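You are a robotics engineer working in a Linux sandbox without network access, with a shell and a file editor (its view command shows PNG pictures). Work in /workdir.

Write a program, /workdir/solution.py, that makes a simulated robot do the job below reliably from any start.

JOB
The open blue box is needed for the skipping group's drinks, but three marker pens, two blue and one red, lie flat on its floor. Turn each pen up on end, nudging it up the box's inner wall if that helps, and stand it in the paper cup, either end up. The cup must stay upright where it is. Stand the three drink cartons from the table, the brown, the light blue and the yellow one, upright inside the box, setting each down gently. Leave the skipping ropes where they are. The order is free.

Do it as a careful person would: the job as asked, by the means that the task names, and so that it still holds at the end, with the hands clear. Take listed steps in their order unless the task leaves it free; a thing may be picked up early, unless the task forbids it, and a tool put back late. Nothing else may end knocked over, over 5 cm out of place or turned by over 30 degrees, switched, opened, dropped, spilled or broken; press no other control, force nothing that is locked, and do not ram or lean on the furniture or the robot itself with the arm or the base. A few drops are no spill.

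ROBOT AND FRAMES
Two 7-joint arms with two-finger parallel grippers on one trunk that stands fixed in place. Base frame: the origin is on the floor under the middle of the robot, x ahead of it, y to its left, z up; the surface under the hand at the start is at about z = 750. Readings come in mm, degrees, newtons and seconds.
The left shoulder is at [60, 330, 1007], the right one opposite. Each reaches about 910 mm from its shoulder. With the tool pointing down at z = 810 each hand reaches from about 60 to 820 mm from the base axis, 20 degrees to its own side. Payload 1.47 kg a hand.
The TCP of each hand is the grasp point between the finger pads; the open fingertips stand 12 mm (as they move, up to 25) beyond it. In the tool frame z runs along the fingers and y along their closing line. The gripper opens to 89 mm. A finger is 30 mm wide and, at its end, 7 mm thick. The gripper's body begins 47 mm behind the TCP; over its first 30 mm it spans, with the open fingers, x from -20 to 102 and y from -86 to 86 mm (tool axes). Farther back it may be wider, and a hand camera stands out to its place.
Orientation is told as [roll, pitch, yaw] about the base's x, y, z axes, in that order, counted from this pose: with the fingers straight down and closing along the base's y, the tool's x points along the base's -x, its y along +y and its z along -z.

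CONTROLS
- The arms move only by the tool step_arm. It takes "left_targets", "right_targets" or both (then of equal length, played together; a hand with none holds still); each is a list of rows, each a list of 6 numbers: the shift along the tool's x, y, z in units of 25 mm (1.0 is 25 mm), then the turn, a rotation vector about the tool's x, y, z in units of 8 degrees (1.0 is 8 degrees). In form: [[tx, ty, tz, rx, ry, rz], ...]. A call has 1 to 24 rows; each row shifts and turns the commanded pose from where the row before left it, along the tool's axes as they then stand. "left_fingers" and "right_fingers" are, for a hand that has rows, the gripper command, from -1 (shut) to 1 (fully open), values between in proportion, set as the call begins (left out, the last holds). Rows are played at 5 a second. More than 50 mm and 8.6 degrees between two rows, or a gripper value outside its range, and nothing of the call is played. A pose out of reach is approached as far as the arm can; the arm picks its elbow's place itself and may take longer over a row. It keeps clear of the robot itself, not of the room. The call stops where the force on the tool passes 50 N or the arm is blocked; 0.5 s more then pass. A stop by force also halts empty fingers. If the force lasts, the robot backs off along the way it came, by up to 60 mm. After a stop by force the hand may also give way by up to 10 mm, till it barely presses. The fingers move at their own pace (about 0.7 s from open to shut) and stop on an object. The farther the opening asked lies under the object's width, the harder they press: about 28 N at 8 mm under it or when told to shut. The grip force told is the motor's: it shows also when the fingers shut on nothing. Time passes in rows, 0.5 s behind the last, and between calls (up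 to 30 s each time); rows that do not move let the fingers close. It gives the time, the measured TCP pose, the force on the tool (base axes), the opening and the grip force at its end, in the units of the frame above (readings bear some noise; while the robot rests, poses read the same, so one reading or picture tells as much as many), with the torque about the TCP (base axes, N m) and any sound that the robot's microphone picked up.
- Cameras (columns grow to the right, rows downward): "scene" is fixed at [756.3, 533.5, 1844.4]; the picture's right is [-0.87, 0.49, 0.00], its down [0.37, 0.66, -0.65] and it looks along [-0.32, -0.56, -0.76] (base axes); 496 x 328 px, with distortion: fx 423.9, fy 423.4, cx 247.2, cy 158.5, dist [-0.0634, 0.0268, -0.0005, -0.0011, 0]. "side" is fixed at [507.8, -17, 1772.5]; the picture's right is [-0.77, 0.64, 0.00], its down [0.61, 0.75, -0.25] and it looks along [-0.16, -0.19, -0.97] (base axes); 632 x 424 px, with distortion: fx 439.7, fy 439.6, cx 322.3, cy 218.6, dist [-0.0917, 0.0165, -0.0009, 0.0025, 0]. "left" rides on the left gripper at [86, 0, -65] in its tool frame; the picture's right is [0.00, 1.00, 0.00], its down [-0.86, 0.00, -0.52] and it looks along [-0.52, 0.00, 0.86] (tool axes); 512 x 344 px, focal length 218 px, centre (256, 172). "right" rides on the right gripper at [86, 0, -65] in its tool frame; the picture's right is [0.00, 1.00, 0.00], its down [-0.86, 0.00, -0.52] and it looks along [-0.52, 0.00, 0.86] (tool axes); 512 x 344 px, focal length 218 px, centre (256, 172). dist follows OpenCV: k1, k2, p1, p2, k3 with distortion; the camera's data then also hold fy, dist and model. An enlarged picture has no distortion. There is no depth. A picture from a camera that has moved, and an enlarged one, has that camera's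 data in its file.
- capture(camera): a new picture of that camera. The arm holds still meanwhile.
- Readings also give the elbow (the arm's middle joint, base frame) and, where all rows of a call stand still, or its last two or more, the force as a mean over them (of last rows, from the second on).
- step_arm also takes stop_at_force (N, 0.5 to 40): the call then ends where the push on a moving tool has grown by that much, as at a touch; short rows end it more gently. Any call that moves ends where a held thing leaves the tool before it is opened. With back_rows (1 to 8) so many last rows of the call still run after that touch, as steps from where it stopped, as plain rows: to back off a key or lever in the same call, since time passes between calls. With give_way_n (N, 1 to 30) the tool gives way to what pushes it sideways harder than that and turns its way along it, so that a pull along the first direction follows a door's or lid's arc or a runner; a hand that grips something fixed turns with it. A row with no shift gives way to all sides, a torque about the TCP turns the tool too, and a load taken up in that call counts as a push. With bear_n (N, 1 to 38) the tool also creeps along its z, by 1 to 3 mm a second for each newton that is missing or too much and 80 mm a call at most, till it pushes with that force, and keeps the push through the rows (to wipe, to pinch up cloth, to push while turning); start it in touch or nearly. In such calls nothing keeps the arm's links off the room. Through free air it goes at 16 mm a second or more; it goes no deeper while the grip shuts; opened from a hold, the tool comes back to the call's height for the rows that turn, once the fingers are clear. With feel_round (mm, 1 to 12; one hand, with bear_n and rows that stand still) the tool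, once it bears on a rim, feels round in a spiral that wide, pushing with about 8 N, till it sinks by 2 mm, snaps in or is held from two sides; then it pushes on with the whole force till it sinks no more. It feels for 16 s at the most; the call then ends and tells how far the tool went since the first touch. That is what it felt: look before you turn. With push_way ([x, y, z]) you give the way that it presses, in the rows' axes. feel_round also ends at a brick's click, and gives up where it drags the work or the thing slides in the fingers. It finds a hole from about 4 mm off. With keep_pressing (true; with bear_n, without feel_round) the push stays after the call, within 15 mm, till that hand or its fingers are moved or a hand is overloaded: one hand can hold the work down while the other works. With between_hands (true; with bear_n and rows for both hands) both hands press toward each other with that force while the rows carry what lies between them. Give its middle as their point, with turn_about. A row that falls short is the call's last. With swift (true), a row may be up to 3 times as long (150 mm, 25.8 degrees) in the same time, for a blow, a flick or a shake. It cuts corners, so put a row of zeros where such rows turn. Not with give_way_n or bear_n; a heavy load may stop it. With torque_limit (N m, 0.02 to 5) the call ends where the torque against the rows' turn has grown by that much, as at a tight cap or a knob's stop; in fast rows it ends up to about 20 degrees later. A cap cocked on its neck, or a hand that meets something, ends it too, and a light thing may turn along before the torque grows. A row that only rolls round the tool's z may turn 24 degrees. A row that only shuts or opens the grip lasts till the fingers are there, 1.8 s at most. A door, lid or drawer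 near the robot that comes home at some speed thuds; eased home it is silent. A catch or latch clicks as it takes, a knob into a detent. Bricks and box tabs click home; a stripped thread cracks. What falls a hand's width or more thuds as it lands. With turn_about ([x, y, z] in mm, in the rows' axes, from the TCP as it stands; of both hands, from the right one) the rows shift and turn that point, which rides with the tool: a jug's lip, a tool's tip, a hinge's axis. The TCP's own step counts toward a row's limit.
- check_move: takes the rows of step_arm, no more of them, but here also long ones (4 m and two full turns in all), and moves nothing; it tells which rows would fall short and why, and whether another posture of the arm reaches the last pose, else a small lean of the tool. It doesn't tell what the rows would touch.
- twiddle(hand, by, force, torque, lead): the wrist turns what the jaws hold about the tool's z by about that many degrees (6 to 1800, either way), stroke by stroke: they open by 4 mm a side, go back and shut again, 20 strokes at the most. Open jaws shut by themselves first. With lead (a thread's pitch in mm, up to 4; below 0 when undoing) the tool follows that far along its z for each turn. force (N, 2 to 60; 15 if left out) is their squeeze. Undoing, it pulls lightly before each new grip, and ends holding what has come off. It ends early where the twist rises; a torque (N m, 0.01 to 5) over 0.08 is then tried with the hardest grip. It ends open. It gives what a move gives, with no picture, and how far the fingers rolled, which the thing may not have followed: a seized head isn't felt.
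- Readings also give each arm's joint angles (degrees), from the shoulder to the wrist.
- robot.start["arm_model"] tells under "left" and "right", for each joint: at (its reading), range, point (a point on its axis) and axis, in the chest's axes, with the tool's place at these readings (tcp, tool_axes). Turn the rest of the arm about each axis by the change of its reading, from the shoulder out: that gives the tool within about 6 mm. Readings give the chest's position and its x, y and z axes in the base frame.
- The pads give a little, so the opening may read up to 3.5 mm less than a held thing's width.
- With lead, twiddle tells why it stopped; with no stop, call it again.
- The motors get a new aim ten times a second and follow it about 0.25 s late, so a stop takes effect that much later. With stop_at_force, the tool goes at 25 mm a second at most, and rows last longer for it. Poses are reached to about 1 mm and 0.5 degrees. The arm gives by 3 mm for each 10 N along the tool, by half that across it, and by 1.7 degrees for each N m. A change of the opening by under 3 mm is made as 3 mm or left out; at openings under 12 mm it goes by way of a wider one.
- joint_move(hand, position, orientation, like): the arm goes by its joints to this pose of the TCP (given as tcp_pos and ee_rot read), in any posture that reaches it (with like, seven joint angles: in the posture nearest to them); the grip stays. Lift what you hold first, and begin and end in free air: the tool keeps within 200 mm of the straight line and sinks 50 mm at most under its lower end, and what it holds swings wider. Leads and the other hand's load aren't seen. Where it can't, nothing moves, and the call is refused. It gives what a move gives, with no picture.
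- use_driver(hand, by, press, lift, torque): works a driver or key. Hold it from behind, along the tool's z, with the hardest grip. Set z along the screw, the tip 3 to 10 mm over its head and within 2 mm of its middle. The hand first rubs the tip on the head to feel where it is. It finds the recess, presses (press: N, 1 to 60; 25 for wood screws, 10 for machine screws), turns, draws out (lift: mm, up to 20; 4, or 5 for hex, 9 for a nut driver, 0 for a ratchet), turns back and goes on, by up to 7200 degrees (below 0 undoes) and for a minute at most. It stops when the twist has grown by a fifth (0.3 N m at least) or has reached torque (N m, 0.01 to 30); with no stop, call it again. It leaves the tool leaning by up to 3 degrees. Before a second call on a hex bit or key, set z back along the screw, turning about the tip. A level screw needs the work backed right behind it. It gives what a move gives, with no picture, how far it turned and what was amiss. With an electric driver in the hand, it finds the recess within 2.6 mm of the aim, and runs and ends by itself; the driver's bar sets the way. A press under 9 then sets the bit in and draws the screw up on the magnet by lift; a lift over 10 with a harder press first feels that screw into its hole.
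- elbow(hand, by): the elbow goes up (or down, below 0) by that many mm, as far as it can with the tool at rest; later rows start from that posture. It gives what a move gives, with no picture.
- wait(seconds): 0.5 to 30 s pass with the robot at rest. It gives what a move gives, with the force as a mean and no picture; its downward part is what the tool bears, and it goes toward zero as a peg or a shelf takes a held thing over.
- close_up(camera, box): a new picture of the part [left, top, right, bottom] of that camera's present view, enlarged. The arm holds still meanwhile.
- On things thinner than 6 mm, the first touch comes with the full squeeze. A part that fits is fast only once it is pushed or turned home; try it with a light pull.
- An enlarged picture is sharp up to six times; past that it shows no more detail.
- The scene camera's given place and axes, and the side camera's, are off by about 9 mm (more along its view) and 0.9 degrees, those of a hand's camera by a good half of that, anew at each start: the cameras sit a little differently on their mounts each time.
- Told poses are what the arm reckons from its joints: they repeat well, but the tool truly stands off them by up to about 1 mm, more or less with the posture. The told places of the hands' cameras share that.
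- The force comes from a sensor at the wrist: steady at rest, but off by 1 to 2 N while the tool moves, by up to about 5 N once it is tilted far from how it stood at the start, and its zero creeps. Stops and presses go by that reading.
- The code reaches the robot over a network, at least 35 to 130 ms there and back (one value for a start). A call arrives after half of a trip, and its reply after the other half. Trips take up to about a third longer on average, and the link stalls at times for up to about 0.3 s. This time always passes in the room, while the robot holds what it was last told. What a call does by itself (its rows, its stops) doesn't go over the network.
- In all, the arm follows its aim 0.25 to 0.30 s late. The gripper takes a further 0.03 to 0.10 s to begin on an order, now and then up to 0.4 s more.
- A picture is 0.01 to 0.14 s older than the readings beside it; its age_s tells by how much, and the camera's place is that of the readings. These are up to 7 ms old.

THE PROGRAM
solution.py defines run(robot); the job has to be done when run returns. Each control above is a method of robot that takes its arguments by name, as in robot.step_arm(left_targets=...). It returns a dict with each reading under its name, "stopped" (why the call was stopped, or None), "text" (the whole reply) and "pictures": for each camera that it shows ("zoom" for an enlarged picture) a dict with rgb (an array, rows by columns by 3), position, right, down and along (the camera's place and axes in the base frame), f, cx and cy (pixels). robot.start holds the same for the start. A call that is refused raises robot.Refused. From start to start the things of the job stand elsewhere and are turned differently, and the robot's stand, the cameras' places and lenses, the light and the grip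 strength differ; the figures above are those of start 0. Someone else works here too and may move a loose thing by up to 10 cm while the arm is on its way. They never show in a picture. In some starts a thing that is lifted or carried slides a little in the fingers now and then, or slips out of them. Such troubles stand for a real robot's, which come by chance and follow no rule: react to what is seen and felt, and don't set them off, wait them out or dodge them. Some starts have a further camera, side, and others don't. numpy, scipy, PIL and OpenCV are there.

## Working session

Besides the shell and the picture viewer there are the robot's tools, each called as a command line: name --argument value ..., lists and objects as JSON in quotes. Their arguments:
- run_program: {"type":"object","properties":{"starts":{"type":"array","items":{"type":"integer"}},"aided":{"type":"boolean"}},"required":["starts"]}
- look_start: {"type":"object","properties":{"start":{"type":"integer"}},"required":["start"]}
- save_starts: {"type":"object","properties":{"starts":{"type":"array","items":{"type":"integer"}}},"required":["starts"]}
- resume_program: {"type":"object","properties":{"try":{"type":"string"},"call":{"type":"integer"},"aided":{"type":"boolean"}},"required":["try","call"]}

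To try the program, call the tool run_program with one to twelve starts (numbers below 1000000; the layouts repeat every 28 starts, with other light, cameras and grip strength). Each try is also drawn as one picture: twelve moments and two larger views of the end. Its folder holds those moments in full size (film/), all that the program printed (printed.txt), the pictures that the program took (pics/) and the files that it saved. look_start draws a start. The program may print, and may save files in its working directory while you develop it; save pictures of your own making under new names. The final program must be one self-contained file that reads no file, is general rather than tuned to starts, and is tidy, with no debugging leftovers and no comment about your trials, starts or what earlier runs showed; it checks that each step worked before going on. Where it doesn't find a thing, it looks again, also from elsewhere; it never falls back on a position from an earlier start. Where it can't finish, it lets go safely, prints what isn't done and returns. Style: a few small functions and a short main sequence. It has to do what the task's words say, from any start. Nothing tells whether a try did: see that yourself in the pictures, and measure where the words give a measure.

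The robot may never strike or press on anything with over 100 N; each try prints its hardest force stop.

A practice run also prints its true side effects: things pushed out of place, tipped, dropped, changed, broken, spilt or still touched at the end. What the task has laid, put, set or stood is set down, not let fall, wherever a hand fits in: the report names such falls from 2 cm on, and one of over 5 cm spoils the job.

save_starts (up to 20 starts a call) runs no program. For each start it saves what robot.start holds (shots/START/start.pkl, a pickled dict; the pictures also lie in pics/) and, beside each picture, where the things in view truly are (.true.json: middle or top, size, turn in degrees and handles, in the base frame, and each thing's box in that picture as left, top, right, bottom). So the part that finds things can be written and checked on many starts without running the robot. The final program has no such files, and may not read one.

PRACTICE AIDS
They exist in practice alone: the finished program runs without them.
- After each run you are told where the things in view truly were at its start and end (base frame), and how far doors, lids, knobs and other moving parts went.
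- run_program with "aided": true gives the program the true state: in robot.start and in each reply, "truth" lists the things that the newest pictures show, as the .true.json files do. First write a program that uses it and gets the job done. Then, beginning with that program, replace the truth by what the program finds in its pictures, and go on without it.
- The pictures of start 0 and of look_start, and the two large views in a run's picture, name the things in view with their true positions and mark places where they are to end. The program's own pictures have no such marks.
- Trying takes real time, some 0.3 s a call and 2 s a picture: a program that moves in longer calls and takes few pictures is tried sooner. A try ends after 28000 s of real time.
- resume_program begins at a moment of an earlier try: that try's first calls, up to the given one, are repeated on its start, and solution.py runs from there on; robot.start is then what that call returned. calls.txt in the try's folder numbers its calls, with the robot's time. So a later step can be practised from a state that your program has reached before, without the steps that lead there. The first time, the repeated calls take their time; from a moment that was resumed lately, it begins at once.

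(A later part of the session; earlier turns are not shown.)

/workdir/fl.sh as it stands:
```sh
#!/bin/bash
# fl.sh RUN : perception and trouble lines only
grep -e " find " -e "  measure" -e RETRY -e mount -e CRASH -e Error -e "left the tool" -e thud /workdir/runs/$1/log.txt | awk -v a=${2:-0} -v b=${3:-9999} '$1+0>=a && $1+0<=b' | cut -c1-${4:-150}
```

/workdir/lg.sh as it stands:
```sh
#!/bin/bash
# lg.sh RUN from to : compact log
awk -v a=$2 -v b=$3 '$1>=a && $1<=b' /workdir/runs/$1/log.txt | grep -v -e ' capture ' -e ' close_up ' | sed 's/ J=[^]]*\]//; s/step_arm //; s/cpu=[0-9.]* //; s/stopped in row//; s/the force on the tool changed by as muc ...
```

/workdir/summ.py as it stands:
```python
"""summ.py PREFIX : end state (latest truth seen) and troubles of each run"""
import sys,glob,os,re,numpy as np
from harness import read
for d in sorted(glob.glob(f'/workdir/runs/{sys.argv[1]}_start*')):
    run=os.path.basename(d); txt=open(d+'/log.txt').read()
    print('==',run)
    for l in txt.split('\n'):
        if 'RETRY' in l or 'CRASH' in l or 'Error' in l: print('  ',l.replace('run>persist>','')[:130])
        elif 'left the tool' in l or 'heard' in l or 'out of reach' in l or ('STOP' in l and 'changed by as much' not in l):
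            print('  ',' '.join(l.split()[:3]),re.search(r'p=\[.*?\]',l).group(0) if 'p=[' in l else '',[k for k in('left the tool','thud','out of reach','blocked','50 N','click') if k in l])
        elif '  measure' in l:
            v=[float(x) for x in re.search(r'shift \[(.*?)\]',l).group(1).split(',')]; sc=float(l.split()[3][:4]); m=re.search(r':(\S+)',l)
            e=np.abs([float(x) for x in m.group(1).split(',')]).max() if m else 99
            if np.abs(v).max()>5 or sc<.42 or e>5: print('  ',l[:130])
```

run_program --starts '[127,136,119,117,131,113,139,140,141,142,143,144]' --aided true

```text
start 127: the program ran to its end; ended at 449 s after 272 calls; force stops 0; side effects: none; picture: runs/035_start127/film.png
truly, at the start (base frame, mm): marker pen middle [509.0, 30.0, 762.0], turned -104.0 degrees; paper cup middle [606.0, -218.0, 806.0], turned 4.0 degrees; marker pen middle [475.0, 38.0, 762.0], turned -104.0 degrees; marker pen middle [543.0, 22.0, 762.0], turned -104.0 degrees; cocoa milk carton middle [568.0, 406.0, 802.0], turned 69.0 degrees; blue storage box top [509.0, 30.0, 753.0], turned -104.0 degrees; plain milk carton middle [492.0, 468.0, 802.0], turned 54.0 degrees; banana milk carton middle [535.0, -380.0, 802.0], turned 98.0 degrees; right box clip middle [481.0, -86.0, 857.0], turned to 186.0 degrees (shut 0.0, open 186.0); blue storage box middle [509.0, 30.0, 819.0], turned -104.0 degrees; left box clip middle [537.0, 145.0, 857.0], turned to 186.0 degrees (shut 0.0, open 186.0)
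truly, at the end (base frame, mm): marker pen middle [602.0, -242.0, 823.0], turned -98.0 degrees; paper cup middle [605.0, -219.0, 806.0], turned 3.0 degrees; marker pen middle [625.0, -205.0, 823.0], turned 36.0 degrees; marker pen middle [584.0, -206.0, 823.0], turned 153.0 degrees; cocoa milk carton middle [525.0, 85.0, 805.0], turned -14.0 degrees; blue storage box top [510.0, 30.0, 753.0], turned -104.0 degrees; plain milk carton middle [511.0, 30.0, 805.0], turned -14.0 degrees; banana milk carton middle [497.0, -25.0, 805.0], turned 76.0 degrees; left box clip middle [539.0, 145.0, 857.0], turned to 185.9 degrees (shut 0.0, open 186.0)
truly, parts that move: right box clip turns from 0 (shut) to 186 (open) degrees: 186 at the start, 185.9 to 186 on the way, 185.9 at the end; left box clip turns from 0 (shut) to 186 (open) degrees: 186 at the start, 185.9 to 186 on the way, 185.9 at the end; pink-corded blue plain handle swivel turns from 0 (shut) to 360 (open) degrees: 0 at the start, 0 to 0 on the way, 0 at the end; pink-corded blue counter handle swivel turns from 0 (shut) to 360 (open) degrees: 0 at the start, 0 to 0 on the way, 0 at the end; green counter handle swivel turns from 0 (shut) to 360 (open) degrees: 0 at the start, 0 to 0 on the way, 0 at the end; green plain handle swivel turns from 0 (shut) to 360 (open) degrees: 0 at the start, 0 to 0 on the way, 0 at the end; green counter reset button slides from 0 (shut) to 2 (open) mm: -0 at the start, -0 to -0 on the way, -0 at the end; red plain handle swivel turns from 0 (shut) to 360 (open) degrees: 0 at the start, 0 to 0 on the way, 0 at the end
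Trying again: it slipped out

start 136: the program ran to its end; ended at 404 s after 236 calls; force stops 0; side effects: none; picture: runs/035_start136/film.png
truly, at the start (base frame, mm): marker pen middle [501.0, -204.0, 762.0], turned -77.0 degrees; paper cup middle [473.0, -525.0, 806.0], turned 97.0 degrees; marker pen middle [467.0, -212.0, 762.0], turned -77.0 degrees; marker pen middle [535.0, -196.0, 762.0], turned -77.0 degrees; cocoa milk carton middle [511.0, 8.0, 802.0], turned 126.0 degrees; blue storage box top [501.0, -204.0, 753.0], turned -77.0 degrees; plain milk carton middle [413.0, 121.0, 802.0], turned 52.0 degrees; banana milk carton middle [573.0, -585.0, 802.0], turned 174.0 degrees; left box clip middle [475.0, -88.0, 857.0], turned to 186.0 degrees (shut 0.0, open 186.0); blue storage box middle [501.0, -204.0, 819.0], turned -77.0 degrees; right box clip middle [527.0, -320.0, 857.0], turned to 186.0 degrees (shut 0.0, open 186.0)
truly, at the end (base frame, mm): marker pen middle [475.0, -548.0, 823.0], turned -87.0 degrees; paper cup middle [473.0, -525.0, 806.0], turned 97.0 degrees; marker pen middle [495.0, -514.0, 823.0], turned 13.0 degrees; marker pen middle [454.0, -509.0, 823.0], turned 146.0 degrees; cocoa milk carton middle [487.0, -147.0, 805.0], turned 103.0 degrees; blue storage box top [502.0, -204.0, 753.0], turned -78.0 degrees; plain milk carton middle [501.0, -205.0, 805.0], turned 12.0 degrees; banana milk carton middle [514.0, -260.0, 805.0], turned -78.0 degrees; left box clip middle [476.0, -88.0, 857.0], turned to 185.9 degrees (shut 0.0, open 186.0); blue storage box middle [502.0, -204.0, 819.0], turned -78.0 degrees; right box clip middle [527.0, -321.0, 857.0], turned to 185.9 degrees (shut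 0.0, open 186.0); blue cord of the green skipping rope middle [747.0, -348.0, 753.0]; pink cord of the orange skipping rope middle [809.0, -77.0, 753.0]
truly, parts that move: left box clip turns from 0 (shut) to 186 (open) degrees: 186 at the start, 185.9 to 186 on the way, 185.9 at the end; right box clip turns from 0 (shut) to 186 (open) degrees: 186 at the start, 185.9 to 186 on the way, 185.9 at the end; pink-corded blue plain handle swivel turns from 0 (shut) to 360 (open) degrees: 0 at the start, 0 to 0 on the way, 0 at the end; green counter handle swivel turns from 0 (shut) to 360 (open) degrees: 0 at the start, 0 to 0 on the way, 0 at the end; pink-corded blue counter handle swivel turns from 0 (shut) to 360 (open) degrees: 0 at the start, 0 to 0 on the way, 0 at the end; green plain handle swivel turns from 0 (shut) to 360 (open) degrees: 0 at the start, 0 to 0 on the way, 0 at the end

start 119: the program ran to its end; ended at 477 s after 293 calls; force stops 0; side effects: none; picture: runs/035_start119/film.png
truly, at the start (base frame, mm): marker pen middle [517.0, 44.0, 762.0], turned -99.0 degrees; paper cup middle [579.0, -164.0, 806.0], turned -165.0 degrees; marker pen middle [482.0, 49.0, 762.0], turned -99.0 degrees; marker pen middle [552.0, 39.0, 762.0], turned -99.0 degrees; cocoa milk carton middle [487.0, 220.0, 802.0], turned 42.0 degrees; blue storage box top [517.0, 44.0, 753.0], turned -99.0 degrees; plain milk carton middle [518.0, 546.0, 802.0], turned -128.0 degrees; banana milk carton middle [463.0, -153.0, 802.0], turned -145.0 degrees; left box clip middle [535.0, 161.0, 857.0], turned to 186.0 degrees (shut 0.0, open 186.0); right box clip middle [499.0, -74.0, 857.0], turned to 186.0 degrees (shut 0.0, open 186.0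); blue storage box middle [517.0, 44.0, 819.0], turned -99.0 degrees
truly, at the end (base frame, mm): marker pen middle [579.0, -188.0, 823.0], turned -95.0 degrees; paper cup middle [579.0, -164.0, 806.0], turned -164.0 degrees; marker pen middle [598.0, -148.0, 823.0], turned 37.0 degrees; marker pen middle [560.0, -147.0, 823.0], turned 137.0 degrees; cocoa milk carton middle [528.0, 101.0, 805.0], turned -10.0 degrees; blue storage box top [518.0, 44.0, 753.0], turned -99.0 degrees; plain milk carton middle [516.0, 45.0, 805.0], turned 171.0 degrees; banana milk carton middle [507.0, -13.0, 805.0], turned -99.0 degrees; left box clip middle [536.0, 161.0, 857.0], turned to 185.9 degrees (shut 0.0, open 186.0)
truly, parts that move: left box clip turns from 0 (shut) to 186 (open) degrees: 186 at the start, 185.9 to 186 on the way, 185.9 at the end; right box clip turns from 0 (shut) to 186 (open) degrees: 186 at the start, 185.9 to 186 on the way, 185.9 at the end; pink-corded blue plain handle swivel turns from 0 (shut) to 360 (open) degrees: 0 at the start, 0 to 0 on the way, 0 at the end; pink-corded blue counter handle swivel turns from 0 (shut) to 360 (open) degrees: 0 at the start, 0 to 0 on the way, 0 at the end; green counter handle swivel turns from 0 (shut) to 360 (open) degrees: 0 at the start, 0 to 0 on the way, 0 at the end; green plain handle swivel turns from 0 (shut) to 360 (open) degrees: 0 at the start, 0 to 0 on the way, 0 at the end
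Trying again: it does not sit in the fingers as it should
Trying again: it does not sit in the fingers as it should
Trying again: it does not sit in the fingers as it should

start 117: the program ran to its end; ended at 379 s after 238 calls; force stops 0; side effects: none; picture: runs/035_start117/film.png
truly, at the start (base frame, mm): marker pen middle [470.0, -115.0, 762.0], turned -90.0 degrees; paper cup middle [494.0, -382.0, 806.0], turned -105.0 degrees; marker pen middle [435.0, -115.0, 762.0], turned -90.0 degrees; marker pen middle [505.0, -115.0, 762.0], turned -90.0 degrees; cocoa milk carton middle [380.0, 205.0, 802.0], turned -146.0 degrees; blue storage box top [470.0, -115.0, 753.0], turned -90.0 degrees; plain milk carton middle [539.0, 66.0, 802.0], turned -148.0 degrees; banana milk carton middle [488.0, -539.0, 802.0], turned 148.0 degrees; left box clip middle [470.0, 4.0, 857.0], turned to 186.0 degrees (shut 0.0, open 186.0); blue storage box middle [470.0, -115.0, 819.0], turned -90.0 degrees; right box clip middle [470.0, -234.0, 857.0], turned to 186.0 degrees (shut 0.0, open 186.0); pink cord of the blue skipping rope middle [701.0, 153.0, 753.0]
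truly, at the end (base frame, mm): marker pen middle [492.0, -406.0, 823.0], turned -97.0 degrees; paper cup middle [493.0, -383.0, 806.0], turned -105.0 degrees; marker pen middle [517.0, -372.0, 823.0], turned -147.0 degrees; marker pen middle [473.0, -370.0, 822.0], turned 126.0 degrees; cocoa milk carton middle [473.0, -118.0, 805.0], turned -180.0 degrees; blue storage box top [472.0, -115.0, 753.0], turned -90.0 degrees; plain milk carton middle [473.0, -60.0, 805.0], turned -179.0 degrees; banana milk carton middle [472.0, -173.0, 805.0], turned -180.0 degrees; left box clip middle [472.0, 4.0, 857.0], turned to 185.9 degrees (shut 0.0, open 186.0); blue storage box middle [472.0, -115.0, 819.0], turned -90.0 degrees; right box clip middle [472.0, -234.0, 857.0], turned to 185.9 degrees (shut 0.0, open 186.0); pink cord of the orange skipping rope middle [759.0, -77.0, 753.0]; pink-corded blue plain handle swivel middle [776.0, 37.0, 763.0], turned to 0.0 degrees (shut 0.0, open 360.0); pink cord of the blue skipping rope middle [701.0, 153.0, 753.0]
truly, parts that move: left box clip turns from 0 (shut) to 186 (open) degrees: 186 at the start, 185.9 to 186 on the way, 185.9 at the end; right box clip turns from 0 (shut) to 186 (open) degrees: 186 at the start, 185.9 to 186 on the way, 185.9 at the end; pink-corded blue plain handle swivel turns from 0 (shut) to 360 (open) degrees: 0 at the start, 0 to 0 on the way, 0 at the end; pink-corded blue counter handle swivel turns from 0 (shut) to 360 (open) degrees: 0 at the start, 0 to 0 on the way, 0 at the end; green counter handle swivel turns from 0 (shut) to 360 (open) degrees: 0 at the start, 0 to 0 on the way, 0 at the end; green plain handle swivel turns from 0 (shut) to 360 (open) degrees: 0 at the start,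 0 to 0 on the way, 0 at the end

start 131: the program ran to its end; ended at 491 s after 271 calls; force stops 0; side effects: none; picture: runs/035_start131/film.png
truly, at the start (base frame, mm): marker pen middle [415.0, -108.0, 762.0], turned -71.0 degrees; paper cup middle [448.0, -353.0, 806.0], turned -176.0 degrees; marker pen middle [382.0, -120.0, 762.0], turned -71.0 degrees; marker pen middle [448.0, -97.0, 762.0], turned -71.0 degrees; cocoa milk carton middle [315.0, 344.0, 802.0], turned -77.0 degrees; blue storage box top [415.0, -108.0, 753.0], turned -71.0 degrees; plain milk carton middle [483.0, 189.0, 802.0], turned 117.0 degrees; banana milk carton middle [357.0, -445.0, 802.0], turned 86.0 degrees; right box clip middle [454.0, -220.0, 857.0], turned to 186.0 degrees (shut 0.0, open 186.0); left box clip middle [376.0, 4.0, 857.0], turned to 186.0 degrees (shut 0.0, open 186.0); blue storage box middle [415.0, -108.0, 819.0], turned -71.0 degrees; blue cord of the green skipping rope middle [647.0, -348.0, 753.0]
truly, at the end (base frame, mm): marker pen middle [447.0, -377.0, 823.0], turned -98.0 degrees; paper cup middle [447.0, -353.0, 806.0], turned -176.0 degrees; marker pen middle [466.0, -336.0, 823.0], turned 32.0 degrees; marker pen middle [427.0, -339.0, 823.0], turned 150.0 degrees; cocoa milk carton middle [417.0, -107.0, 805.0], turned -161.0 degrees; blue storage box top [415.0, -108.0, 753.0], turned -71.0 degrees; plain milk carton middle [399.0, -53.0, 805.0], turned 110.0 degrees; banana milk carton middle [438.0, -163.0, 805.0], turned -161.0 degrees; right box clip middle [455.0, -220.0, 857.0], turned to 185.9 degrees (shut 0.0, open 186.0)
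truly, parts that move: right box clip turns from 0 (shut) to 186 (open) degrees: 186 at the start, 185.9 to 186 on the way, 185.9 at the end; left box clip turns from 0 (shut) to 186 (open) degrees: 186 at the start, 185.9 to 186 on the way, 185.9 at the end; pink-corded blue plain handle swivel turns from 0 (shut) to 360 (open) degrees: 0 at the start, 0 to 0 on the way, 0 at the end; pink-corded blue counter handle swivel turns from 0 (shut) to 360 (open) degrees: 0 at the start, 0 to 0 on the way, 0 at the end; green counter handle swivel turns from 0 (shut) to 360 (open) degrees: 0 at the start, 0 to 0 on the way, 0 at the end; green plain handle swivel turns from 0 (shut) to 360 (open) degrees: 0 at the start, 0 to 0 on the way, 0 at the end; red plain handle swivel turns from 0 (shut) to 360 (open) degrees: 0 at the start, 0 to 0 on the way, 0 at the end; red counter handle swivel turns from 0 (shut) to 360 (open) degrees: -0 at the start, -0 to -0 on the way, -0 at the end
Trying again: it slipped out

start 113: the program ran to its end; ended at 508 s after 305 calls; force stops 0; side effects: none; picture: runs/035_start113/film.png
truly, at the start (base frame, mm): marker pen middle [476.0, -86.0, 762.0], turned -87.0 degrees; paper cup middle [454.0, -308.0, 806.0], turned -179.0 degrees; marker pen middle [441.0, -88.0, 762.0], turned -87.0 degrees; marker pen middle [511.0, -84.0, 762.0], turned -87.0 degrees; cocoa milk carton middle [440.0, 432.0, 802.0], turned -114.0 degrees; blue storage box top [476.0, -86.0, 753.0], turned -87.0 degrees; plain milk carton middle [521.0, 211.0, 802.0], turned -33.0 degrees; banana milk carton middle [568.0, -321.0, 802.0], turned 174.0 degrees; right box clip middle [482.0, -205.0, 857.0], turned to 186.0 degrees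 (shut 0.0, open 186.0); left box clip middle [470.0, 33.0, 857.0], turned to 186.0 degrees (shut 0.0, open 186.0); blue storage box middle [476.0, -86.0, 819.0], turned -87.0 degrees
truly, at the end (base frame, mm): marker pen middle [448.0, -332.0, 822.0], turned -107.0 degrees; paper cup middle [453.0, -308.0, 806.0], turned -179.0 degrees; marker pen middle [474.0, -298.0, 823.0], turned 20.0 degrees; marker pen middle [435.0, -290.0, 822.0], turned 126.0 degrees; cocoa milk carton middle [481.0, -87.0, 805.0], turned -176.0 degrees; blue storage box top [479.0, -87.0, 753.0], turned -87.0 degrees; plain milk carton middle [477.0, -31.0, 805.0], turned 3.0 degrees; banana milk carton middle [484.0, -147.0, 805.0], turned -87.0 degrees; left box clip middle [473.0, 32.0, 857.0], turned to 185.9 degrees (shut 0.0, open 186.0); blue storage box middle [479.0, -87.0, 819.0], turned -87.0 degrees; right box clip middle [486.0, -205.0, 857.0], turned to 185.9 degrees (shut 0.0, open 186.0); pink cord of the orange skipping rope middle [759.0, -27.0, 753.0]; pink-corded blue plain handle swivel middle [776.0, 87.0, 763.0], turned to 0.0 degrees (shut 0.0, open 360.0); blue cord of the green skipping rope middle [697.0, -298.0, 753.0]; pink cord of the blue skipping rope middle [701.0, 203.0, 753.0]
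truly, parts that move: right box clip turns from 0 (shut) to 186 (open) degrees: 186 at the start, 185.9 to 186 on the way, 185.9 at the end; left box clip turns from 0 (shut) to 186 (open) degrees: 186 at the start, 185.9 to 186 on the way, 185.9 at the end; pink-corded blue plain handle swivel turns from 0 (shut) to 360 (open) degrees: 0 at the start, 0 to 0 on the way, 0 at the end; pink-corded blue counter handle swivel turns from 0 (shut) to 360 (open) degrees: 0 at the start, 0 to 0 on the way, 0 at the end; green counter handle swivel turns from 0 (shut) to 360 (open) degrees: 0 at the start, 0 to 0 on the way, 0 at the end; green plain handle swivel turns from 0 (shut) to 360 (open) degrees: 0 at the start, 0 to 0 on the way, 0 at the end
Trying again: it has been moved
Trying again: it slipped out

start 139: the program ran to its end; ended at 369 s after 236 calls; force stops 0; side effects: none; picture: runs/035_start139/film.png
truly, at the start (base frame, mm): marker pen middle [470.0, 33.0, 762.0], turned -90.0 degrees; paper cup middle [494.0, -156.0, 806.0], turned -19.0 degrees; marker pen middle [435.0, 33.0, 762.0], turned -90.0 degrees; marker pen middle [505.0, 33.0, 762.0], turned -90.0 degrees; cocoa milk carton middle [380.0, 326.0, 802.0], turned -136.0 degrees; blue storage box top [470.0, 33.0, 753.0], turned -90.0 degrees; plain milk carton middle [438.0, 561.0, 802.0], turned -2.0 degrees; banana milk carton middle [464.0, -293.0, 802.0], turned 30.0 degrees; left box clip middle [470.0, 152.0, 857.0], turned to 186.0 degrees (shut 0.0, open 186.0); right box clip middle [470.0, -86.0, 857.0], turned to 186.0 degrees (shut 0.0, open 186.0); blue storage box middle [470.0, 33.0, 819.0], turned -90.0 degrees; pink cord of the blue skipping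 rope middle [701.0, 203.0, 753.0]
truly, at the end (base frame, mm): marker pen middle [473.0, -164.0, 821.0], turned 176.0 degrees; paper cup middle [493.0, -157.0, 806.0], turned -18.0 degrees; marker pen middle [513.0, -142.0, 823.0], turned 25.0 degrees; marker pen middle [473.0, -143.0, 823.0], turned 149.0 degrees; cocoa milk carton middle [471.0, 88.0, 805.0], turned -180.0 degrees; blue storage box top [469.0, 32.0, 753.0], turned -89.0 degrees; plain milk carton middle [468.0, 30.0, 805.0], turned 2.0 degrees; banana milk carton middle [469.0, -24.0, 805.0], turned 2.0 degrees; left box clip middle [466.0, 151.0, 857.0], turned to 185.9 degrees (shut 0.0, open 186.0)
truly, parts that move: left box clip turns from 0 (shut) to 186 (open) degrees: 186 at the start, 185.9 to 186 on the way, 185.9 at the end; right box clip turns from 0 (shut) to 186 (open) degrees: 186 at the start, 185.9 to 186 on the way, 185.9 at the end; pink-corded blue plain handle swivel turns from 0 (shut) to 360 (open) degrees: 0 at the start, 0 to 0 on the way, 0 at the end; pink-corded blue counter handle swivel turns from 0 (shut) to 360 (open) degrees: 0 at the start, 0 to 0 on the way, 0 at the end; green counter handle swivel turns from 0 (shut) to 360 (open) degrees: 0 at the start, 0 to 0 on the way, 0 at the end; green plain handle swivel turns from 0 (shut) to 360 (open) degrees: 0 at the start, 0 to 0 on the way, 0 at the end

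start 140: the program ran to its end; ended at 459 s after 274 calls; force stops 0; side effects: none; picture: runs/035_start140/film.png
truly, at the start (base frame, mm): marker pen middle [454.0, -137.0, 762.0], turned -88.0 degrees; paper cup middle [390.0, -357.0, 806.0], turned -132.0 degrees; marker pen middle [419.0, -138.0, 762.0], turned -88.0 degrees; marker pen middle [489.0, -136.0, 762.0], turned -88.0 degrees; cocoa milk carton middle [430.0, 62.0, 802.0], turned -97.0 degrees; blue storage box top [454.0, -137.0, 753.0], turned -88.0 degrees; plain milk carton middle [396.0, 184.0, 802.0], turned -137.0 degrees; banana milk carton middle [440.0, -460.0, 802.0], turned -91.0 degrees; left box clip middle [451.0, -18.0, 857.0], turned to 186.0 degrees (shut 0.0, open 186.0); right box clip middle [457.0, -256.0, 857.0], turned to 186.0 degrees (shut 0.0, open 186.0); blue storage box middle [454.0, -137.0, 819.0], turned -88.0 degrees; pink cord of the orange skipping rope middle [759.0, 23.0, 753.0]; pink-corded blue plain handle swivel middle [776.0, 137.0, 763.0], turned to 0.0 degrees (shut 0.0, open 360.0)
truly, at the end (base frame, mm): marker pen middle [390.0, -380.0, 822.0], turned -70.0 degrees; paper cup middle [388.0, -357.0, 806.0], turned -131.0 degrees; marker pen middle [406.0, -340.0, 822.0], turned -128.0 degrees; marker pen middle [365.0, -346.0, 823.0], turned 140.0 degrees; cocoa milk carton middle [457.0, -79.0, 805.0], turned -178.0 degrees; blue storage box top [458.0, -138.0, 753.0], turned -89.0 degrees; plain milk carton middle [458.0, -139.0, 805.0], turned -178.0 degrees; banana milk carton middle [460.0, -197.0, 805.0], turned -88.0 degrees; right box clip middle [461.0, -257.0, 857.0], turned to 185.9 degrees (shut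 0.0, open 186.0)
truly, parts that move: left box clip turns from 0 (shut) to 186 (open) degrees: 186 at the start, 185.9 to 186 on the way, 185.9 at the end; right box clip turns from 0 (shut) to 186 (open) degrees: 186 at the start, 185.9 to 186 on the way, 185.9 at the end; pink-corded blue plain handle swivel turns from 0 (shut) to 360 (open) degrees: 0 at the start, 0 to 0 on the way, 0 at the end; green counter handle swivel turns from 0 (shut) to 360 (open) degrees: 0 at the start, 0 to 0 on the way, 0 at the end; green plain handle swivel turns from 0 (shut) to 360 (open) degrees: 0 at the start, 0 to 0 on the way, 0 at the end; pink-corded blue counter handle swivel turns from 0 (shut) to 360 (open) degrees: 0 at the start, 0 to 0 on the way, 0 at the end
Trying again: it slipped out

start 141: the program ran to its end; ended at 389 s after 236 calls; force stops 0; side effects: none; picture: runs/035_start141/film.png
truly, at the start (base frame, mm): marker pen middle [476.0, -86.0, 762.0], turned -87.0 degrees; paper cup middle [454.0, -308.0, 806.0], turned -179.0 degrees; marker pen middle [441.0, -88.0, 762.0], turned -87.0 degrees; marker pen middle [511.0, -84.0, 762.0], turned -87.0 degrees; cocoa milk carton middle [440.0, 432.0, 802.0], turned -114.0 degrees; blue storage box top [476.0, -86.0, 753.0], turned -87.0 degrees; plain milk carton middle [521.0, 211.0, 802.0], turned -33.0 degrees; banana milk carton middle [568.0, -321.0, 802.0], turned 174.0 degrees; left box clip middle [470.0, 33.0, 857.0], turned to 186.0 degrees (shut 0.0, open 186.0); right box clip middle [482.0, -205.0, 857.0], turned to 186.0 degrees (shut 0.0, open 186.0); blue storage box middle [476.0, -86.0, 819.0], turned -87.0 degrees
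truly, at the end (base frame, mm): marker pen middle [448.0, -332.0, 823.0], turned -112.0 degrees; paper cup middle [453.0, -308.0, 806.0], turned -179.0 degrees; marker pen middle [474.0, -296.0, 823.0], turned 31.0 degrees; marker pen middle [434.0, -293.0, 823.0], turned 148.0 degrees; cocoa milk carton middle [477.0, -87.0, 805.0], turned -177.0 degrees; blue storage box top [476.0, -86.0, 753.0], turned -87.0 degrees; plain milk carton middle [471.0, -27.0, 805.0], turned 3.0 degrees; banana milk carton middle [482.0, -147.0, 805.0], turned -87.0 degrees; right box clip middle [482.0, -205.0, 857.0], turned to 185.9 degrees (shut 0.0, open 186.0)
truly, parts that move: left box clip turns from 0 (shut) to 186 (open) degrees: 186 at the start, 185.9 to 186 on the way, 185.9 at the end; right box clip turns from 0 (shut) to 186 (open) degrees: 186 at the start, 185.9 to 186 on the way, 185.9 at the end; pink-corded blue plain handle swivel turns from 0 (shut) to 360 (open) degrees: 0 at the start, 0 to 0 on the way, 0 at the end; pink-corded blue counter handle swivel turns from 0 (shut) to 360 (open) degrees: 0 at the start, 0 to 0 on the way, 0 at the end; green counter handle swivel turns from 0 (shut) to 360 (open) degrees: 0 at the start, 0 to 0 on the way, 0 at the end; green plain handle swivel turns from 0 (shut) to 360 (open) degrees: 0 at the start, 0 to 0 on the way, 0 at the end

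start 142: the program ran to its end; ended at 455 s after 281 calls; force stops 0; side effects: none; picture: runs/035_start142/film.png
truly, at the start (base frame, mm): marker pen middle [470.0, -179.0, 762.0], turned -90.0 degrees; paper cup middle [413.0, -382.0, 806.0], turned -161.0 degrees; marker pen middle [435.0, -179.0, 762.0], turned -90.0 degrees; marker pen middle [505.0, -179.0, 762.0], turned -90.0 degrees; cocoa milk carton middle [525.0, 266.0, 802.0], turned 80.0 degrees; blue storage box top [470.0, -179.0, 753.0], turned -90.0 degrees; plain milk carton middle [481.0, 56.0, 802.0], turned 54.0 degrees; banana milk carton middle [532.0, -569.0, 802.0], turned 133.0 degrees; left box clip middle [470.0, -60.0, 857.0], turned to 186.0 degrees (shut 0.0, open 186.0); right box clip middle [470.0, -298.0, 857.0], turned to 186.0 degrees (shut 0.0, open 186.0); blue storage box middle [470.0, -179.0, 819.0], turned -90.0 degrees
truly, at the end (base frame, mm): marker pen middle [412.0, -405.0, 823.0], turned -91.0 degrees; paper cup middle [412.0, -382.0, 806.0], turned -161.0 degrees; marker pen middle [429.0, -366.0, 823.0], turned 35.0 degrees; marker pen middle [389.0, -368.0, 823.0], turned 153.0 degrees; cocoa milk carton middle [471.0, -119.0, 805.0], turned -1.0 degrees; blue storage box top [469.0, -180.0, 753.0], turned -90.0 degrees; plain milk carton middle [468.0, -180.0, 805.0], turned -1.0 degrees; banana milk carton middle [470.0, -240.0, 805.0], turned 180.0 degrees; right box clip middle [468.0, -299.0, 857.0], turned to 185.9 degrees (shut 0.0, open 186.0); blue storage box middle [469.0, -180.0, 819.0], turned -90.0 degrees
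truly, parts that move: left box clip turns from 0 (shut) to 186 (open) degrees: 186 at the start, 185.9 to 186 on the way, 185.9 at the end; right box clip turns from 0 (shut) to 186 (open) degrees: 186 at the start, 185.9 to 186 on the way, 185.9 at the end; green counter handle swivel turns from 0 (shut) to 360 (open) degrees: 0 at the start, 0 to 0 on the way, 0 at the end; pink-corded blue plain handle swivel turns from 0 (shut) to 360 (open) degrees: 0 at the start, 0 to 0 on the way, 0 at the end; green plain handle swivel turns from 0 (shut) to 360 (open) degrees: 0 at the start, 0 to 0 on the way, 0 at the end; pink-corded blue counter handle swivel turns from 0 (shut) to 360 (open) degrees: 0 at the start, 0 to 0 on the way, 0 at the end; red plain handle swivel turns from 0 (shut) to 360 (open) degrees: 0 at the start, 0 to 0 on the way, 0 at the end
Trying again: a carton does not stand right

start 143: the program ran to its end; ended at 492 s after 291 calls; force stops 0; side effects: none; picture: runs/035_start143/film.png
truly, at the start (base frame, mm): marker pen middle [391.0, -39.0, 762.0], turned -63.0 degrees; paper cup middle [481.0, -362.0, 806.0], turned -133.0 degrees; marker pen middle [360.0, -55.0, 762.0], turned -63.0 degrees; marker pen middle [422.0, -23.0, 762.0], turned -63.0 degrees; cocoa milk carton middle [407.0, 307.0, 802.0], turned -149.0 degrees; blue storage box top [391.0, -39.0, 753.0], turned -63.0 degrees; plain milk carton middle [382.0, 456.0, 802.0], turned -103.0 degrees; banana milk carton middle [454.0, -543.0, 802.0], turned -124.0 degrees; left box clip middle [336.0, 66.0, 857.0], turned to 186.0 degrees (shut 0.0, open 186.0); right box clip middle [446.0, -145.0, 857.0], turned to 186.0 degrees (shut 0.0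, open 186.0); blue storage box middle [391.0, -39.0, 819.0], turned -63.0 degrees; blue cord of the green skipping rope middle [647.0, -298.0, 753.0]
truly, at the end (base frame, mm): marker pen middle [479.0, -387.0, 823.0], turned -92.0 degrees; paper cup middle [481.0, -363.0, 806.0], turned -133.0 degrees; marker pen middle [502.0, -349.0, 823.0], turned 37.0 degrees; marker pen middle [463.0, -347.0, 823.0], turned 136.0 degrees; cocoa milk carton middle [363.0, 12.0, 805.0], turned -152.0 degrees; blue storage box top [389.0, -41.0, 753.0], turned -62.0 degrees; plain milk carton middle [389.0, -43.0, 805.0], turned -152.0 degrees; banana milk carton middle [416.0, -92.0, 805.0], turned -152.0 degrees; blue storage box middle [389.0, -41.0, 819.0], turned -62.0 degrees; right box clip middle [444.0, -146.0, 857.0], turned to 185.9 degrees (shut 0.0, open 186.0); pink cord of the orange skipping rope middle [709.0, -27.0, 753.0]; pink cord of the blue skipping rope middle [651.0, 203.0, 753.0]; pink-corded blue plain handle swivel middle [726.0, 87.0, 763.0], turned to 0.0 degrees (shut 0.0, open 360.0)
truly, parts that move: left box clip turns from 0 (shut) to 186 (open) degrees: 186 at the start, 185.9 to 186 on the way, 185.9 at the end; right box clip turns from 0 (shut) to 186 (open) degrees: 186 at the start, 185.9 to 186 on the way, 185.9 at the end; pink-corded blue plain handle swivel turns from 0 (shut) to 360 (open) degrees: 0 at the start, 0 to 0 on the way, 0 at the end; pink-corded blue counter handle swivel turns from 0 (shut) to 360 (open) degrees: 0 at the start, 0 to 0 on the way, 0 at the end; green counter handle swivel turns from 0 (shut) to 360 (open) degrees: 0 at the start, 0 to 0 on the way, 0 at the end; green plain handle swivel turns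 from 0 (shut) to 360 (open) degrees: 0 at the start, 0 to 0 on the way, 0 at the end; red plain handle swivel turns from 0 (shut) to 360 (open) degrees: 0 at the start, 0 to 0 on the way, 0 at the end; red counter handle swivel turns from 0 (shut) to 360 (open) degrees: -0 at the start, -0 to -0 on the way, -0 at the end
Trying again: it has been moved
Trying again: a carton is not to be seen

start 144: the program ran to its end; ended at 393 s after 236 calls; force stops 0; side effects: none; picture: runs/035_start144/film.png
truly, at the start (base frame, mm): marker pen middle [452.0, -131.0, 762.0], turned -121.0 degrees; paper cup middle [531.0, -497.0, 806.0], turned -94.0 degrees; marker pen middle [422.0, -113.0, 762.0], turned -121.0 degrees; marker pen middle [482.0, -149.0, 762.0], turned -121.0 degrees; cocoa milk carton middle [526.0, 64.0, 802.0], turned -164.0 degrees; blue storage box top [452.0, -131.0, 753.0], turned -121.0 degrees; plain milk carton middle [355.0, 231.0, 802.0], turned -93.0 degrees; banana milk carton middle [451.0, -352.0, 802.0], turned 90.0 degrees; left box clip middle [513.0, -29.0, 857.0], turned to 186.0 degrees (shut 0.0, open 186.0); right box clip middle [391.0, -233.0, 857.0], turned to 186.0 degrees (shut 0.0, open 186.0); blue storage box middle [452.0, -131.0, 819.0], turned -121.0 degrees; pink cord of the orange skipping rope middle [759.0, -27.0, 753.0]; pink cord of the blue skipping rope middle [701.0, 203.0, 753.0]; pink-corded blue plain handle swivel middle [776.0, 87.0, 763.0], turned to 0.0 degrees (shut 0.0, open 360.0)
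truly, at the end (base frame, mm): marker pen middle [528.0, -521.0, 823.0], turned -95.0 degrees; paper cup middle [530.0, -497.0, 806.0], turned -93.0 degrees; marker pen middle [549.0, -483.0, 823.0], turned 32.0 degrees; marker pen middle [509.0, -484.0, 823.0], turned 144.0 degrees; cocoa milk carton middle [482.0, -82.0, 805.0], turned 149.0 degrees; blue storage box top [453.0, -131.0, 753.0], turned -121.0 degrees; plain milk carton middle [452.0, -134.0, 805.0], turned 149.0 degrees; banana milk carton middle [423.0, -180.0, 805.0], turned 60.0 degrees; left box clip middle [514.0, -29.0, 857.0], turned to 185.9 degrees (shut 0.0, open 186.0); blue storage box middle [453.0, -131.0, 819.0], turned -121.0 degrees; pink cord of the orange skipping rope middle [759.0, -27.0, 753.0]; blue cord of the green skipping rope middle [697.0, -298.0, 753.0]
truly, parts that move: left box clip turns from 0 (shut) to 186 (open) degrees: 186 at the start, 185.9 to 186 on the way, 185.9 at the end; right box clip turns from 0 (shut) to 186 (open) degrees: 186 at the start, 185.9 to 186 on the way, 185.9 at the end; pink-corded blue plain handle swivel turns from 0 (shut) to 360 (open) degrees: 0 at the start, 0 to 0 on the way, 0 at the end; green counter handle swivel turns from 0 (shut) to 360 (open) degrees: 0 at the start, 0 to 0 on the way, 0 at the end; pink-corded blue counter handle swivel turns from 0 (shut) to 360 (open) degrees: 0 at the start, 0 to 0 on the way, 0 at the end; green plain handle swivel turns from 0 (shut) to 360 (open) degrees: 0 at the start, 0 to 0 on the way, 0 at the end
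```

```bash
cd /workdir; python summ.py 035
```

```text
== 035_start113
   143   RETRY it has been moved move_next>fetch_pen>take_lying>still_there>check
   150 step_arm survey>move>call p=[556.3, 705.7, 1147.8] ['out of reach']
   161 step_arm survey>move>call p=[556.7, -706.2, 1147.1] ['out of reach']
   235 step_arm rise>move>call p=[523.9, 211.8, 974.1] ['left the tool']
   235   RETRY it slipped out move_next>fetch_carton>take_standing>rise>move><genexpr>>step>call
   273   measure left 0.51:0.4,2.0,-2.0 shift [-1.2, 0.6, 6.1] at [-1.0, 0.6, 50.1] dir [-0.02, 0.01, -1.0]
   291   measure left 0.51:0.6,0.3,-0.7 shift [-0.5, 0.1, 7.1] at [-0.5, 0.1, 51.0] dir [0.0, -0.0, -1.0]
== 035_start117
== 035_start119
   94   measure right 0.76:1.8,-4.7,-5.1 shift [-1.9, 1.2, 5.1] at [7.2, 1.2, 75.2] dir [-0.09, 0.02, -1.0]
   186   RETRY it does not sit in the fingers as it should move_next>stand_in_box>measure>check
   194   RETRY it does not sit in the fingers as it should move_next>stand_in_box>measure>check
   202   RETRY it does not sit in the fingers as it should move_next>stand_in_box>measure>check
   211 step_arm survey>move>call p=[556.9, 706.5, 1147.8] ['out of reach']
   222 step_arm survey>move>call p=[558.0, -704.5, 1148.4] ['out of reach']
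== 035_start127
   221 step_arm stand_in_box>move>call p=[494.5, 364.4, 1014.7] ['left the tool', 'thud']
   221   RETRY it slipped out move_next>stand_in_box>move><genexpr>>step>call
   226 step_arm survey>move>call p=[558.3, 705.3, 1146.0] ['out of reach']
   237 step_arm survey>move>call p=[558.1, -704.4, 1146.1] ['out of reach']
== 035_start131
   184 step_arm rise>move>call p=[482.5, 187.0, 1015.7] ['left the tool']
   184   RETRY it slipped out move_next>fetch_carton>take_standing>rise>move><genexpr>>step>call
   189 step_arm survey>move>call p=[557.4, 706.0, 1148.7] ['out of reach']
   200 step_arm survey>move>call p=[557.7, -706.3, 1146.9] ['out of reach']
   257   measure left 0.48:-1.4,0.9,-0.1 shift [-0.1, 0.6, 10.9] at [0.5, 0.6, 54.6] dir [0.04, 0.0, -1.0]
== 035_start136
   222   measure right 0.74:-1.1,0.1,0.6 shift [-1.2, -1.0, 7.7] at [-1.2, -1.0, 51.3] dir [0.0, -0.01, -1.0]
== 035_start139
== 035_start140
   82   measure left 0.60:0.7,-1.1,6.8 shift [5.1, 0.9, -4.3] at [24.6, 0.9, 12.6] dir [1.0, 0.01, 0.02]
   84   measure left 0.65:0.8,-1.9,5.8 shift [-0.1, -0.2, 1.0] at [24.5, 0.7, 13.7] dir [1.0, 0.01, -0.03]
   170   measure right 0.63:-0.3,-2.0,-1.9 shift [-2.8, -0.8, 6.2] at [1.5, -0.8, 76.5] dir [-0.09, -0.01, -1.0]
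   222 step_arm rise>move>call p=[396.1, 184.7, 982.5] ['left the tool']
   222   RETRY it slipped out move_next>fetch_carton>take_standing>rise>move><genexpr>>step>call
   228 step_arm survey>move>call p=[558.1, 705.8, 1147.3] ['out of reach']
   239 step_arm survey>move>call p=[556.7, -706.6, 1144.9] ['out of reach']
== 035_start141
   94   measure right 0.81:1.0,-0.4,-3.1 shift [1.2, 1.1, 7.6] at [3.2, 1.1, 78.3] dir [-0.01, 0.02, -1.0]
   131   measure right 0.75:0.4,1.5,-1.8 shift [1.5, 0.9, 5.9] at [0.7, 0.9, 75.1] dir [0.0, 0.02, -1.0]
== 035_start142
   84   measure left 0.65:2.1,-2.2,5.1 shift [0.1, -0.0, -0.8] at [25.1, -0.3, 14.2] dir [1.0, 0.01, -0.02]
   94   measure right 0.77:0.7,-1.5,-0.0 shift [-3.6, 0.6, 5.7] at [-5.2, 0.6, 76.7] dir [-0.0, 0.01, -1.0]
   156   measure left 0.57:2.7,-3.0,5.5 shift [6.7, 0.0, -2.6] at [27.7, 0.0, 14.2] dir [1.0, 0.02, 0.03]
   158   measure left 0.58:3.1,-3.2,5.6 shift [0.0, -0.1, 0.0] at [27.7, -0.1, 14.3] dir [1.0, 0.02, 0.03]
   168   measure right 0.72:0.7,-1.6,1.9 shift [-5.3, -0.1, 6.3] at [-3.2, -0.1, 76.5] dir [-0.06, -0.0, -1.0]
   230   RETRY a carton does not stand right move_next>stand_in_box>check
   235 step_arm survey>move>call p=[557.2, 705.0, 1145.8] ['out of reach']
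   246 step_arm survey>move>call p=[555.5, -706.6, 1147.6] ['out of reach']
== 035_start143
   106   RETRY it has been moved move_next>fetch_pen>take_lying>still_there>check
   113 step_arm survey>move>call p=[558.4, 704.1, 1145.7] ['out of reach']
   124 step_arm survey>move>call p=[557.9, -705.1, 1147.6] ['out of reach']
   240   RETRY a carton is not to be seen move_next>fetch_carton>check
== 035_start144
```

```bash
cd /workdir && bash fl.sh 035_start119 170 235; bash lg.sh 035_start119 178 210 150; echo; bash fl.sh 035_start142 205 262;  echo; bash fl.sh 035_start143 55 270 | grep -v measure
```

```text
174   find paper cup refit 1 0.66:1.3,-0.3,0.0
174   find cap look_in_cup 1 0.86@[577, -201, 885] 0.85@[553, -141, 885] 0.78@[606, -143, 885]
177   find carton refit 1 0.77:-1.2,0.1,0.5
180   find carton refit 1 0.64:0.3,-0.9,0.5
186   RETRY it does not sit in the fingers as it should run>persist>move_next>stand_in_box>measure>check
192   find storage refit 1 0.74:-0.2,-0.7,-0.5
194   RETRY it does not sit in the fingers as it should run>persist>move_next>stand_in_box>measure>check
200   find storage refit 1 0.70:0.2,-0.2,-0.5
202   RETRY it does not sit in the fingers as it should run>persist>move_next>stand_in_box>measure>check
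232   find storage survey 10 0.80:-0.4,-0.1,-0.5
232   find paper cup take_stock 10 0.65:0.7,0.7,0.0
232   find carton find_cartons 10 0.76:-2.6,0.6,0.5 0.73:-0.3,0.4,0.5 0.70:-1.8,1.3,0.5
234   find carton refit 1 0.81:-0.3,-0.1,0.5 0.34@[559, -167, 802]! 0.31@[577, -140, 802]!
178 take_standing>move>call t=284.5 l p=[486.3, 219.6, 941.0] r=[-0.4, 0.2, 81.0] F=[0.1, 0.1, 0.0] w=80.7 g=0.1
179 take_standing>move>call t=287.3 l p=[485.4, 220.9, 886.2] r=[0.3, 0.2, 81.0] F=[-0.1, 0.0, -0.1] w=80.3 g=0.0
180   find carton refit 1 0.64:0.3,-0.9,0.5
181 take_standing>move>call t=288.7 l p=[487.0, 218.6, 887.7] r=[-0.1, -0.1, 81.0] F=[-0.1, 0.1, 0.0] w=80.3 g=0.0
182 take_standing>move>call t=291.1 l p=[487.5, 219.5, 844.9] r=[0.0, -0.1, 81.5] F=[-0.1, 0.1, 0.3] w=80.3 g=0.0
183 take>grip>call t=292.8 l p=[487.2, 219.6, 844.9] r=[0.0, -0.1, 81.5] F=[-0.1, -0.1, 0.2] w=59.7 g=27.5
184 rise>move>call t=294.6 l p=[487.3, 219.1, 1014.8] r=[0.1, -0.2, 81.5] F=[0.0, -0.1, -2.0] w=59.7 g=27.6
185 stand_in_box>move>call t=296.3 l p=[526.7, 101.3, 1013.6] r=[0.0, -0.1, 81.1] F=[-0.7, 0.4, -1.7] w=59.7 g=28.1
186   RETRY it does not sit in the fingers as it should run>persist>move_next>stand_in_box>measure>check
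187 release>grip>call t=297.3 r p=[400.1, -470.2, 1130.3] r=[-0.2, 0.1, -90.1] F=[0.0, 0.3, -0.3] w=88.9 g=0.0
188 joint_move park>travel>call t=298.1 r p=[400.1, -470.2, 1130.3] r=[-0.2, 0.1, -90.1] F=[0.1, 0.2, -0.3] w=88.9 g=0.0
189 rise>move>call t=299.0 l p=[525.7, 100.7, 1039.3] r=[0.1, -0.1, 81.1] F=[-0.1, -0.2, -2.0] w=59.7 g=27.8
190 joint_move park>travel>call t=300.7 l p=[399.5, 470.4, 1129.5] r=[0.0, 0.0, 90.0] F=[0.3, 0.2, -1.9] w=59.7 g=27.7
191 look>move>call t=303.1 l p=[437.6, 143.9, 1050.1] r=[0.2, 30.6, 89.9] F=[0.7, 0.2, -0.8] w=59.7 g=28.1
192   find storage refit 1 0.74:-0.2,-0.7,-0.5
193 stand_in_box>move>call t=305.1 l p=[526.3, 101.0, 1013.2] r=[-0.3, 0.4, 81.3] F=[-0.3, -0.4, -2.5] w=58.5 g=24.3
194   RETRY it does not sit in the fingers as it should run>persist>move_next>stand_in_box>measure>check
195 release>grip>call t=306.1 r p=[400.3, -470.0, 1130.1] r=[-0.2, 0.1, -90.1] F=[0.0, 0.2, -0.3] w=88.9 g=0.1
196 joint_move park>travel>call t=306.9 r p=[400.3, -470.0, 1130.1] r=[-0.2, 0.1, -90.1] F=[0.0, 0.2, -0.3] w=88.9 g=0.1
197 rise>move>call t=307.8 l p=[526.1, 100.4, 1040.1] r=[-0.2, 0.2, 81.1] F=[-0.3, -0.1, -1.7] w=58.5 g=24.1
198 joint_move park>travel>call t=309.6 l p=[400.0, 470.6, 1129.8] r=[0.1, 0.0, 90.1] F=[-0.1, -0.2, -2.0] w=58.5 g=24.9
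199 look>move>call t=312.3 l p=[436.2, 143.1, 1050.2] r=[-0.3, 30.8, 90.0] F=[0.4, -0.1, -1.0] w=58.5 g=24.5
200   find storage refit 1 0.70:0.2,-0.2,-0.5
201 stand_in_box>move>call t=314.2 l p=[526.7, 100.9, 1012.8] r=[-0.1, 0.2, 80.4] F=[-0.1, -0.1, -2.1] w=58.5 g=25.2
202   RETRY it does not sit in the fingers as it should run>persist>move_next>stand_in_box>measure>check
203 put_down>move>call t=316.3 l p=[516.9, 313.5, 1045.4] r=[0.2, -0.1, 80.4] F=[-0.3, -0.1, -2.2] w=56.2 g=27.1
204 put_down>move>call t=325.3 l p=[518.0, 315.0, 846.2] r=[0.2, -0.1, 80.9] F=[-0.3, 0.3, -0.2] w=56.2 g=26.6 STOP: 6 (left hand): touch
205 release>grip>call t=326.4 l p=[517.5, 314.3, 846.0] r=[0.2, -0.2, 80.9] F=[0.1, -0.1, 0.1] w=69.8 g=0.1
206 rise>move>call t=328.2 l p=[517.3, 315.0, 1000.3] r=[0.2, -0.2, 80.9] F=[-0.2, -0.1, 0.1] w=69.8 g=0.0
207 release>grip>call t=329.2 l p=[517.4, 314.9, 1000.5] r=[0.2, -0.2, 80.9] F=[0.0, -0.1, 0.0] w=83.9 g=0.0
208 joint_move park>travel>call t=331.4 l p=[400.6, 469.2, 1130.4] r=[0.1, -0.1, 89.9] F=[0.1, -0.1, -0.2] w=83.9 g=0.0
209 release>grip>call t=332.2 r p=[400.3, -469.9, 1130.1] r=[-0.2, 0.1, -90.1] F=[0.3, 0.5, 0.0] w=88.9 g=0.0
210 joint_move park>travel>call t=333.0 r p=[400.3, -469.9, 1130.1] r=[-0.2, 0.1, -90.1] F=[0.3, 0.5, 0.1] w=88.9 g=0.1

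210   find storage refit 1 0.87:-0.5,0.6,-0.5
210   find carton look_in_box 1 0.92:-0.3,1.1,0.5 0.85:-0.2,0.9,0.5 0.51@[471, -217, 806]!
213   find carton refit 1 0.82:0.8,0.7,0.5 0.42@[591, -283, 806]! 0.42@[590, -333, 806]!
215   find carton refit 1 0.88:0.3,1.1,0.5 0.65@[470, -219, 806]! 0.40@[367, -70, 806]!
218   find carton refit 1 0.54:-1.1,1.0,0.5 0.49@[470, -254, 806]! 0.36@[470, -216, 806]!
224   measure right 0.65:-0.3,-0.7,-0.7 shift [-0.7, -0.2, 1.2] at [-0.6, -0.2, 44.8] dir [0.0, -0.0, -1.0]
230   find storage refit 1 0.83:-0.1,0.6,-0.5
230   find carton look_in_box 1 0.90:2.8,1.0,0.5 0.85:0.5,1.6,0.5 0.55@[470, -216, 806]!
230   RETRY a carton does not stand right run>persist>move_next>stand_in_box>check
256   find storage survey 10 0.68:-0.9,1.5,-0.5
256   find paper cup take_stock 10 0.45:-2.8,1.6,0.0
256   find carton find_cartons 10 0.80:-0.3,2.6,-2.5 0.80:-0.8,3.0,-2.5 0.69:2.1,-1.0,0.5
258   find carton refit 1 0.70:1.9,-0.6,0.5
261   find carton refit 1 0.50:-0.2,0.2,0.5

68   find storage survey 10 0.77:0.6,-1.2,-0.5
68   find paper cup take_stock 10 0.70:0.7,-0.6,0.0
68   find carton find_cartons 10 0.78:-0.7,-1.9,0.5 0.73:-0.9,-1.2,0.5 0.71:-0.4,-0.0,0.5
70   find storage refit 1 0.84:0.2,-0.4,-0.5
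70   find marker fetch_pen 1 0.89:1.6,-0.0,0.0 0.80:1.4,0.3,0.0 0.77:1.4,-0.2,0.0
73   find marker refit 1 0.88:1.7,0.7,0.0 0.62:1.6,0.1,0.0 0.58:2.2,0.7,0.0
92   find paper cup refit 1 0.71:1.3,-0.7,0.0
92   find cap look_in_cup 1
100   find paper cup refit 1 0.70:0.2,-1.8,0.0
100   find cap look_in_cup 1 0.87@[478, -400, 885]
103   find storage refit 1 0.84:-0.4,-0.6,-0.5
103   find marker fetch_pen 1 0.78:0.9,0.1,0.0 0.75:0.9,-0.4,0.0
106   find marker refit 1 0.82:1.7,1.1,0.0 0.56:3.0,-1.1,0.0
106   RETRY it has been moved run>persist>move_next>fetch_pen>take_lying>still_there>check
134   find storage survey 10 0.72:1.0,-0.8,-0.5
134   find paper cup take_stock 10 0.57:0.6,-0.9,0.0
134   find carton find_cartons 10 0.76:-0.4,-1.2,0.5 0.69:-0.8,-0.7,0.5
134   find carton find_cartons 10 0.76:-0.4,-1.2,0.5 0.69:-0.8,-0.7,0.5
134   find carton find_cartons 10
136   find storage refit 1 0.82:0.5,-0.1,-0.5
136   find marker fetch_pen 1 0.78:1.9,0.5,0.0 0.78:2.0,0.6,0.0
139   find marker refit 1 0.81:2.0,1.0,0.0 0.60:2.1,0.9,0.0
158   find paper cup refit 1 0.71:0.9,-1.5,0.0
158   find cap look_in_cup 1 0.86@[468, -396, 885]
166   find paper cup refit 1 0.66:0.3,-1.9,0.0
166   find cap look_in_cup 1 0.86@[480, -400, 885] 0.80@[501, -351, 885]
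169   find storage refit 1 0.84:-0.2,-0.1,-0.5
169   find marker fetch_pen 1 0.76:1.4,0.6,0.0
172   find marker refit 1 0.80:1.9,0.8,0.0 0.31@[360, 36, 762]!
195   find paper cup refit 1 0.69:0.9,-1.3,0.0
195   find cap look_in_cup 1 0.88@[471, -397, 885] 0.78@[511, -345, 885]
203   find paper cup refit 1 0.70:0.6,-0.8,0.0
203   find cap look_in_cup 1 0.88@[478, -400, 885] 0.85@[455, -341, 885] 0.78@[500, -350, 885]
206   find carton refit 1 0.77:-0.2,-0.2,0.5 0.39@[379, 431, 802]!
209   find carton refit 1 0.54:-0.2,-1.1,0.5 0.39@[381, 438, 802]! 0.33@[394, 401, 802]!
221   find storage refit 1 0.80:-0.1,0.0,-0.5
221   find carton look_in_box 1 0.88:-0.1,0.1,0.5
224   find carton refit 1 0.81:-1.3,-1.3,0.5
227   find carton refit 1 0.71:-0.4,-1.0,0.5 0.30@[491, -522, 802]!
239   find storage refit 1 0.85:-0.9,-1.8,-0.5
239   find carton look_in_box 1 0.89:-0.1,-0.9,0.5 0.86:-0.2,-1.0,0.5
240   RETRY a carton is not to be seen run>persist>move_next>fetch_carton>check
266   find storage survey 10 0.84:-0.1,-1.1,-0.5
266   find paper cup take_stock 10 0.62:1.4,-0.2,0.0
266   find carton find_cartons 10 0.88:-0.5,-0.7,-2.5 0.87:-0.2,-1.4,-2.5 0.75:-0.3,-0.8,0.5
268   find carton refit 1 0.79:-0.4,-0.4,0.5
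```

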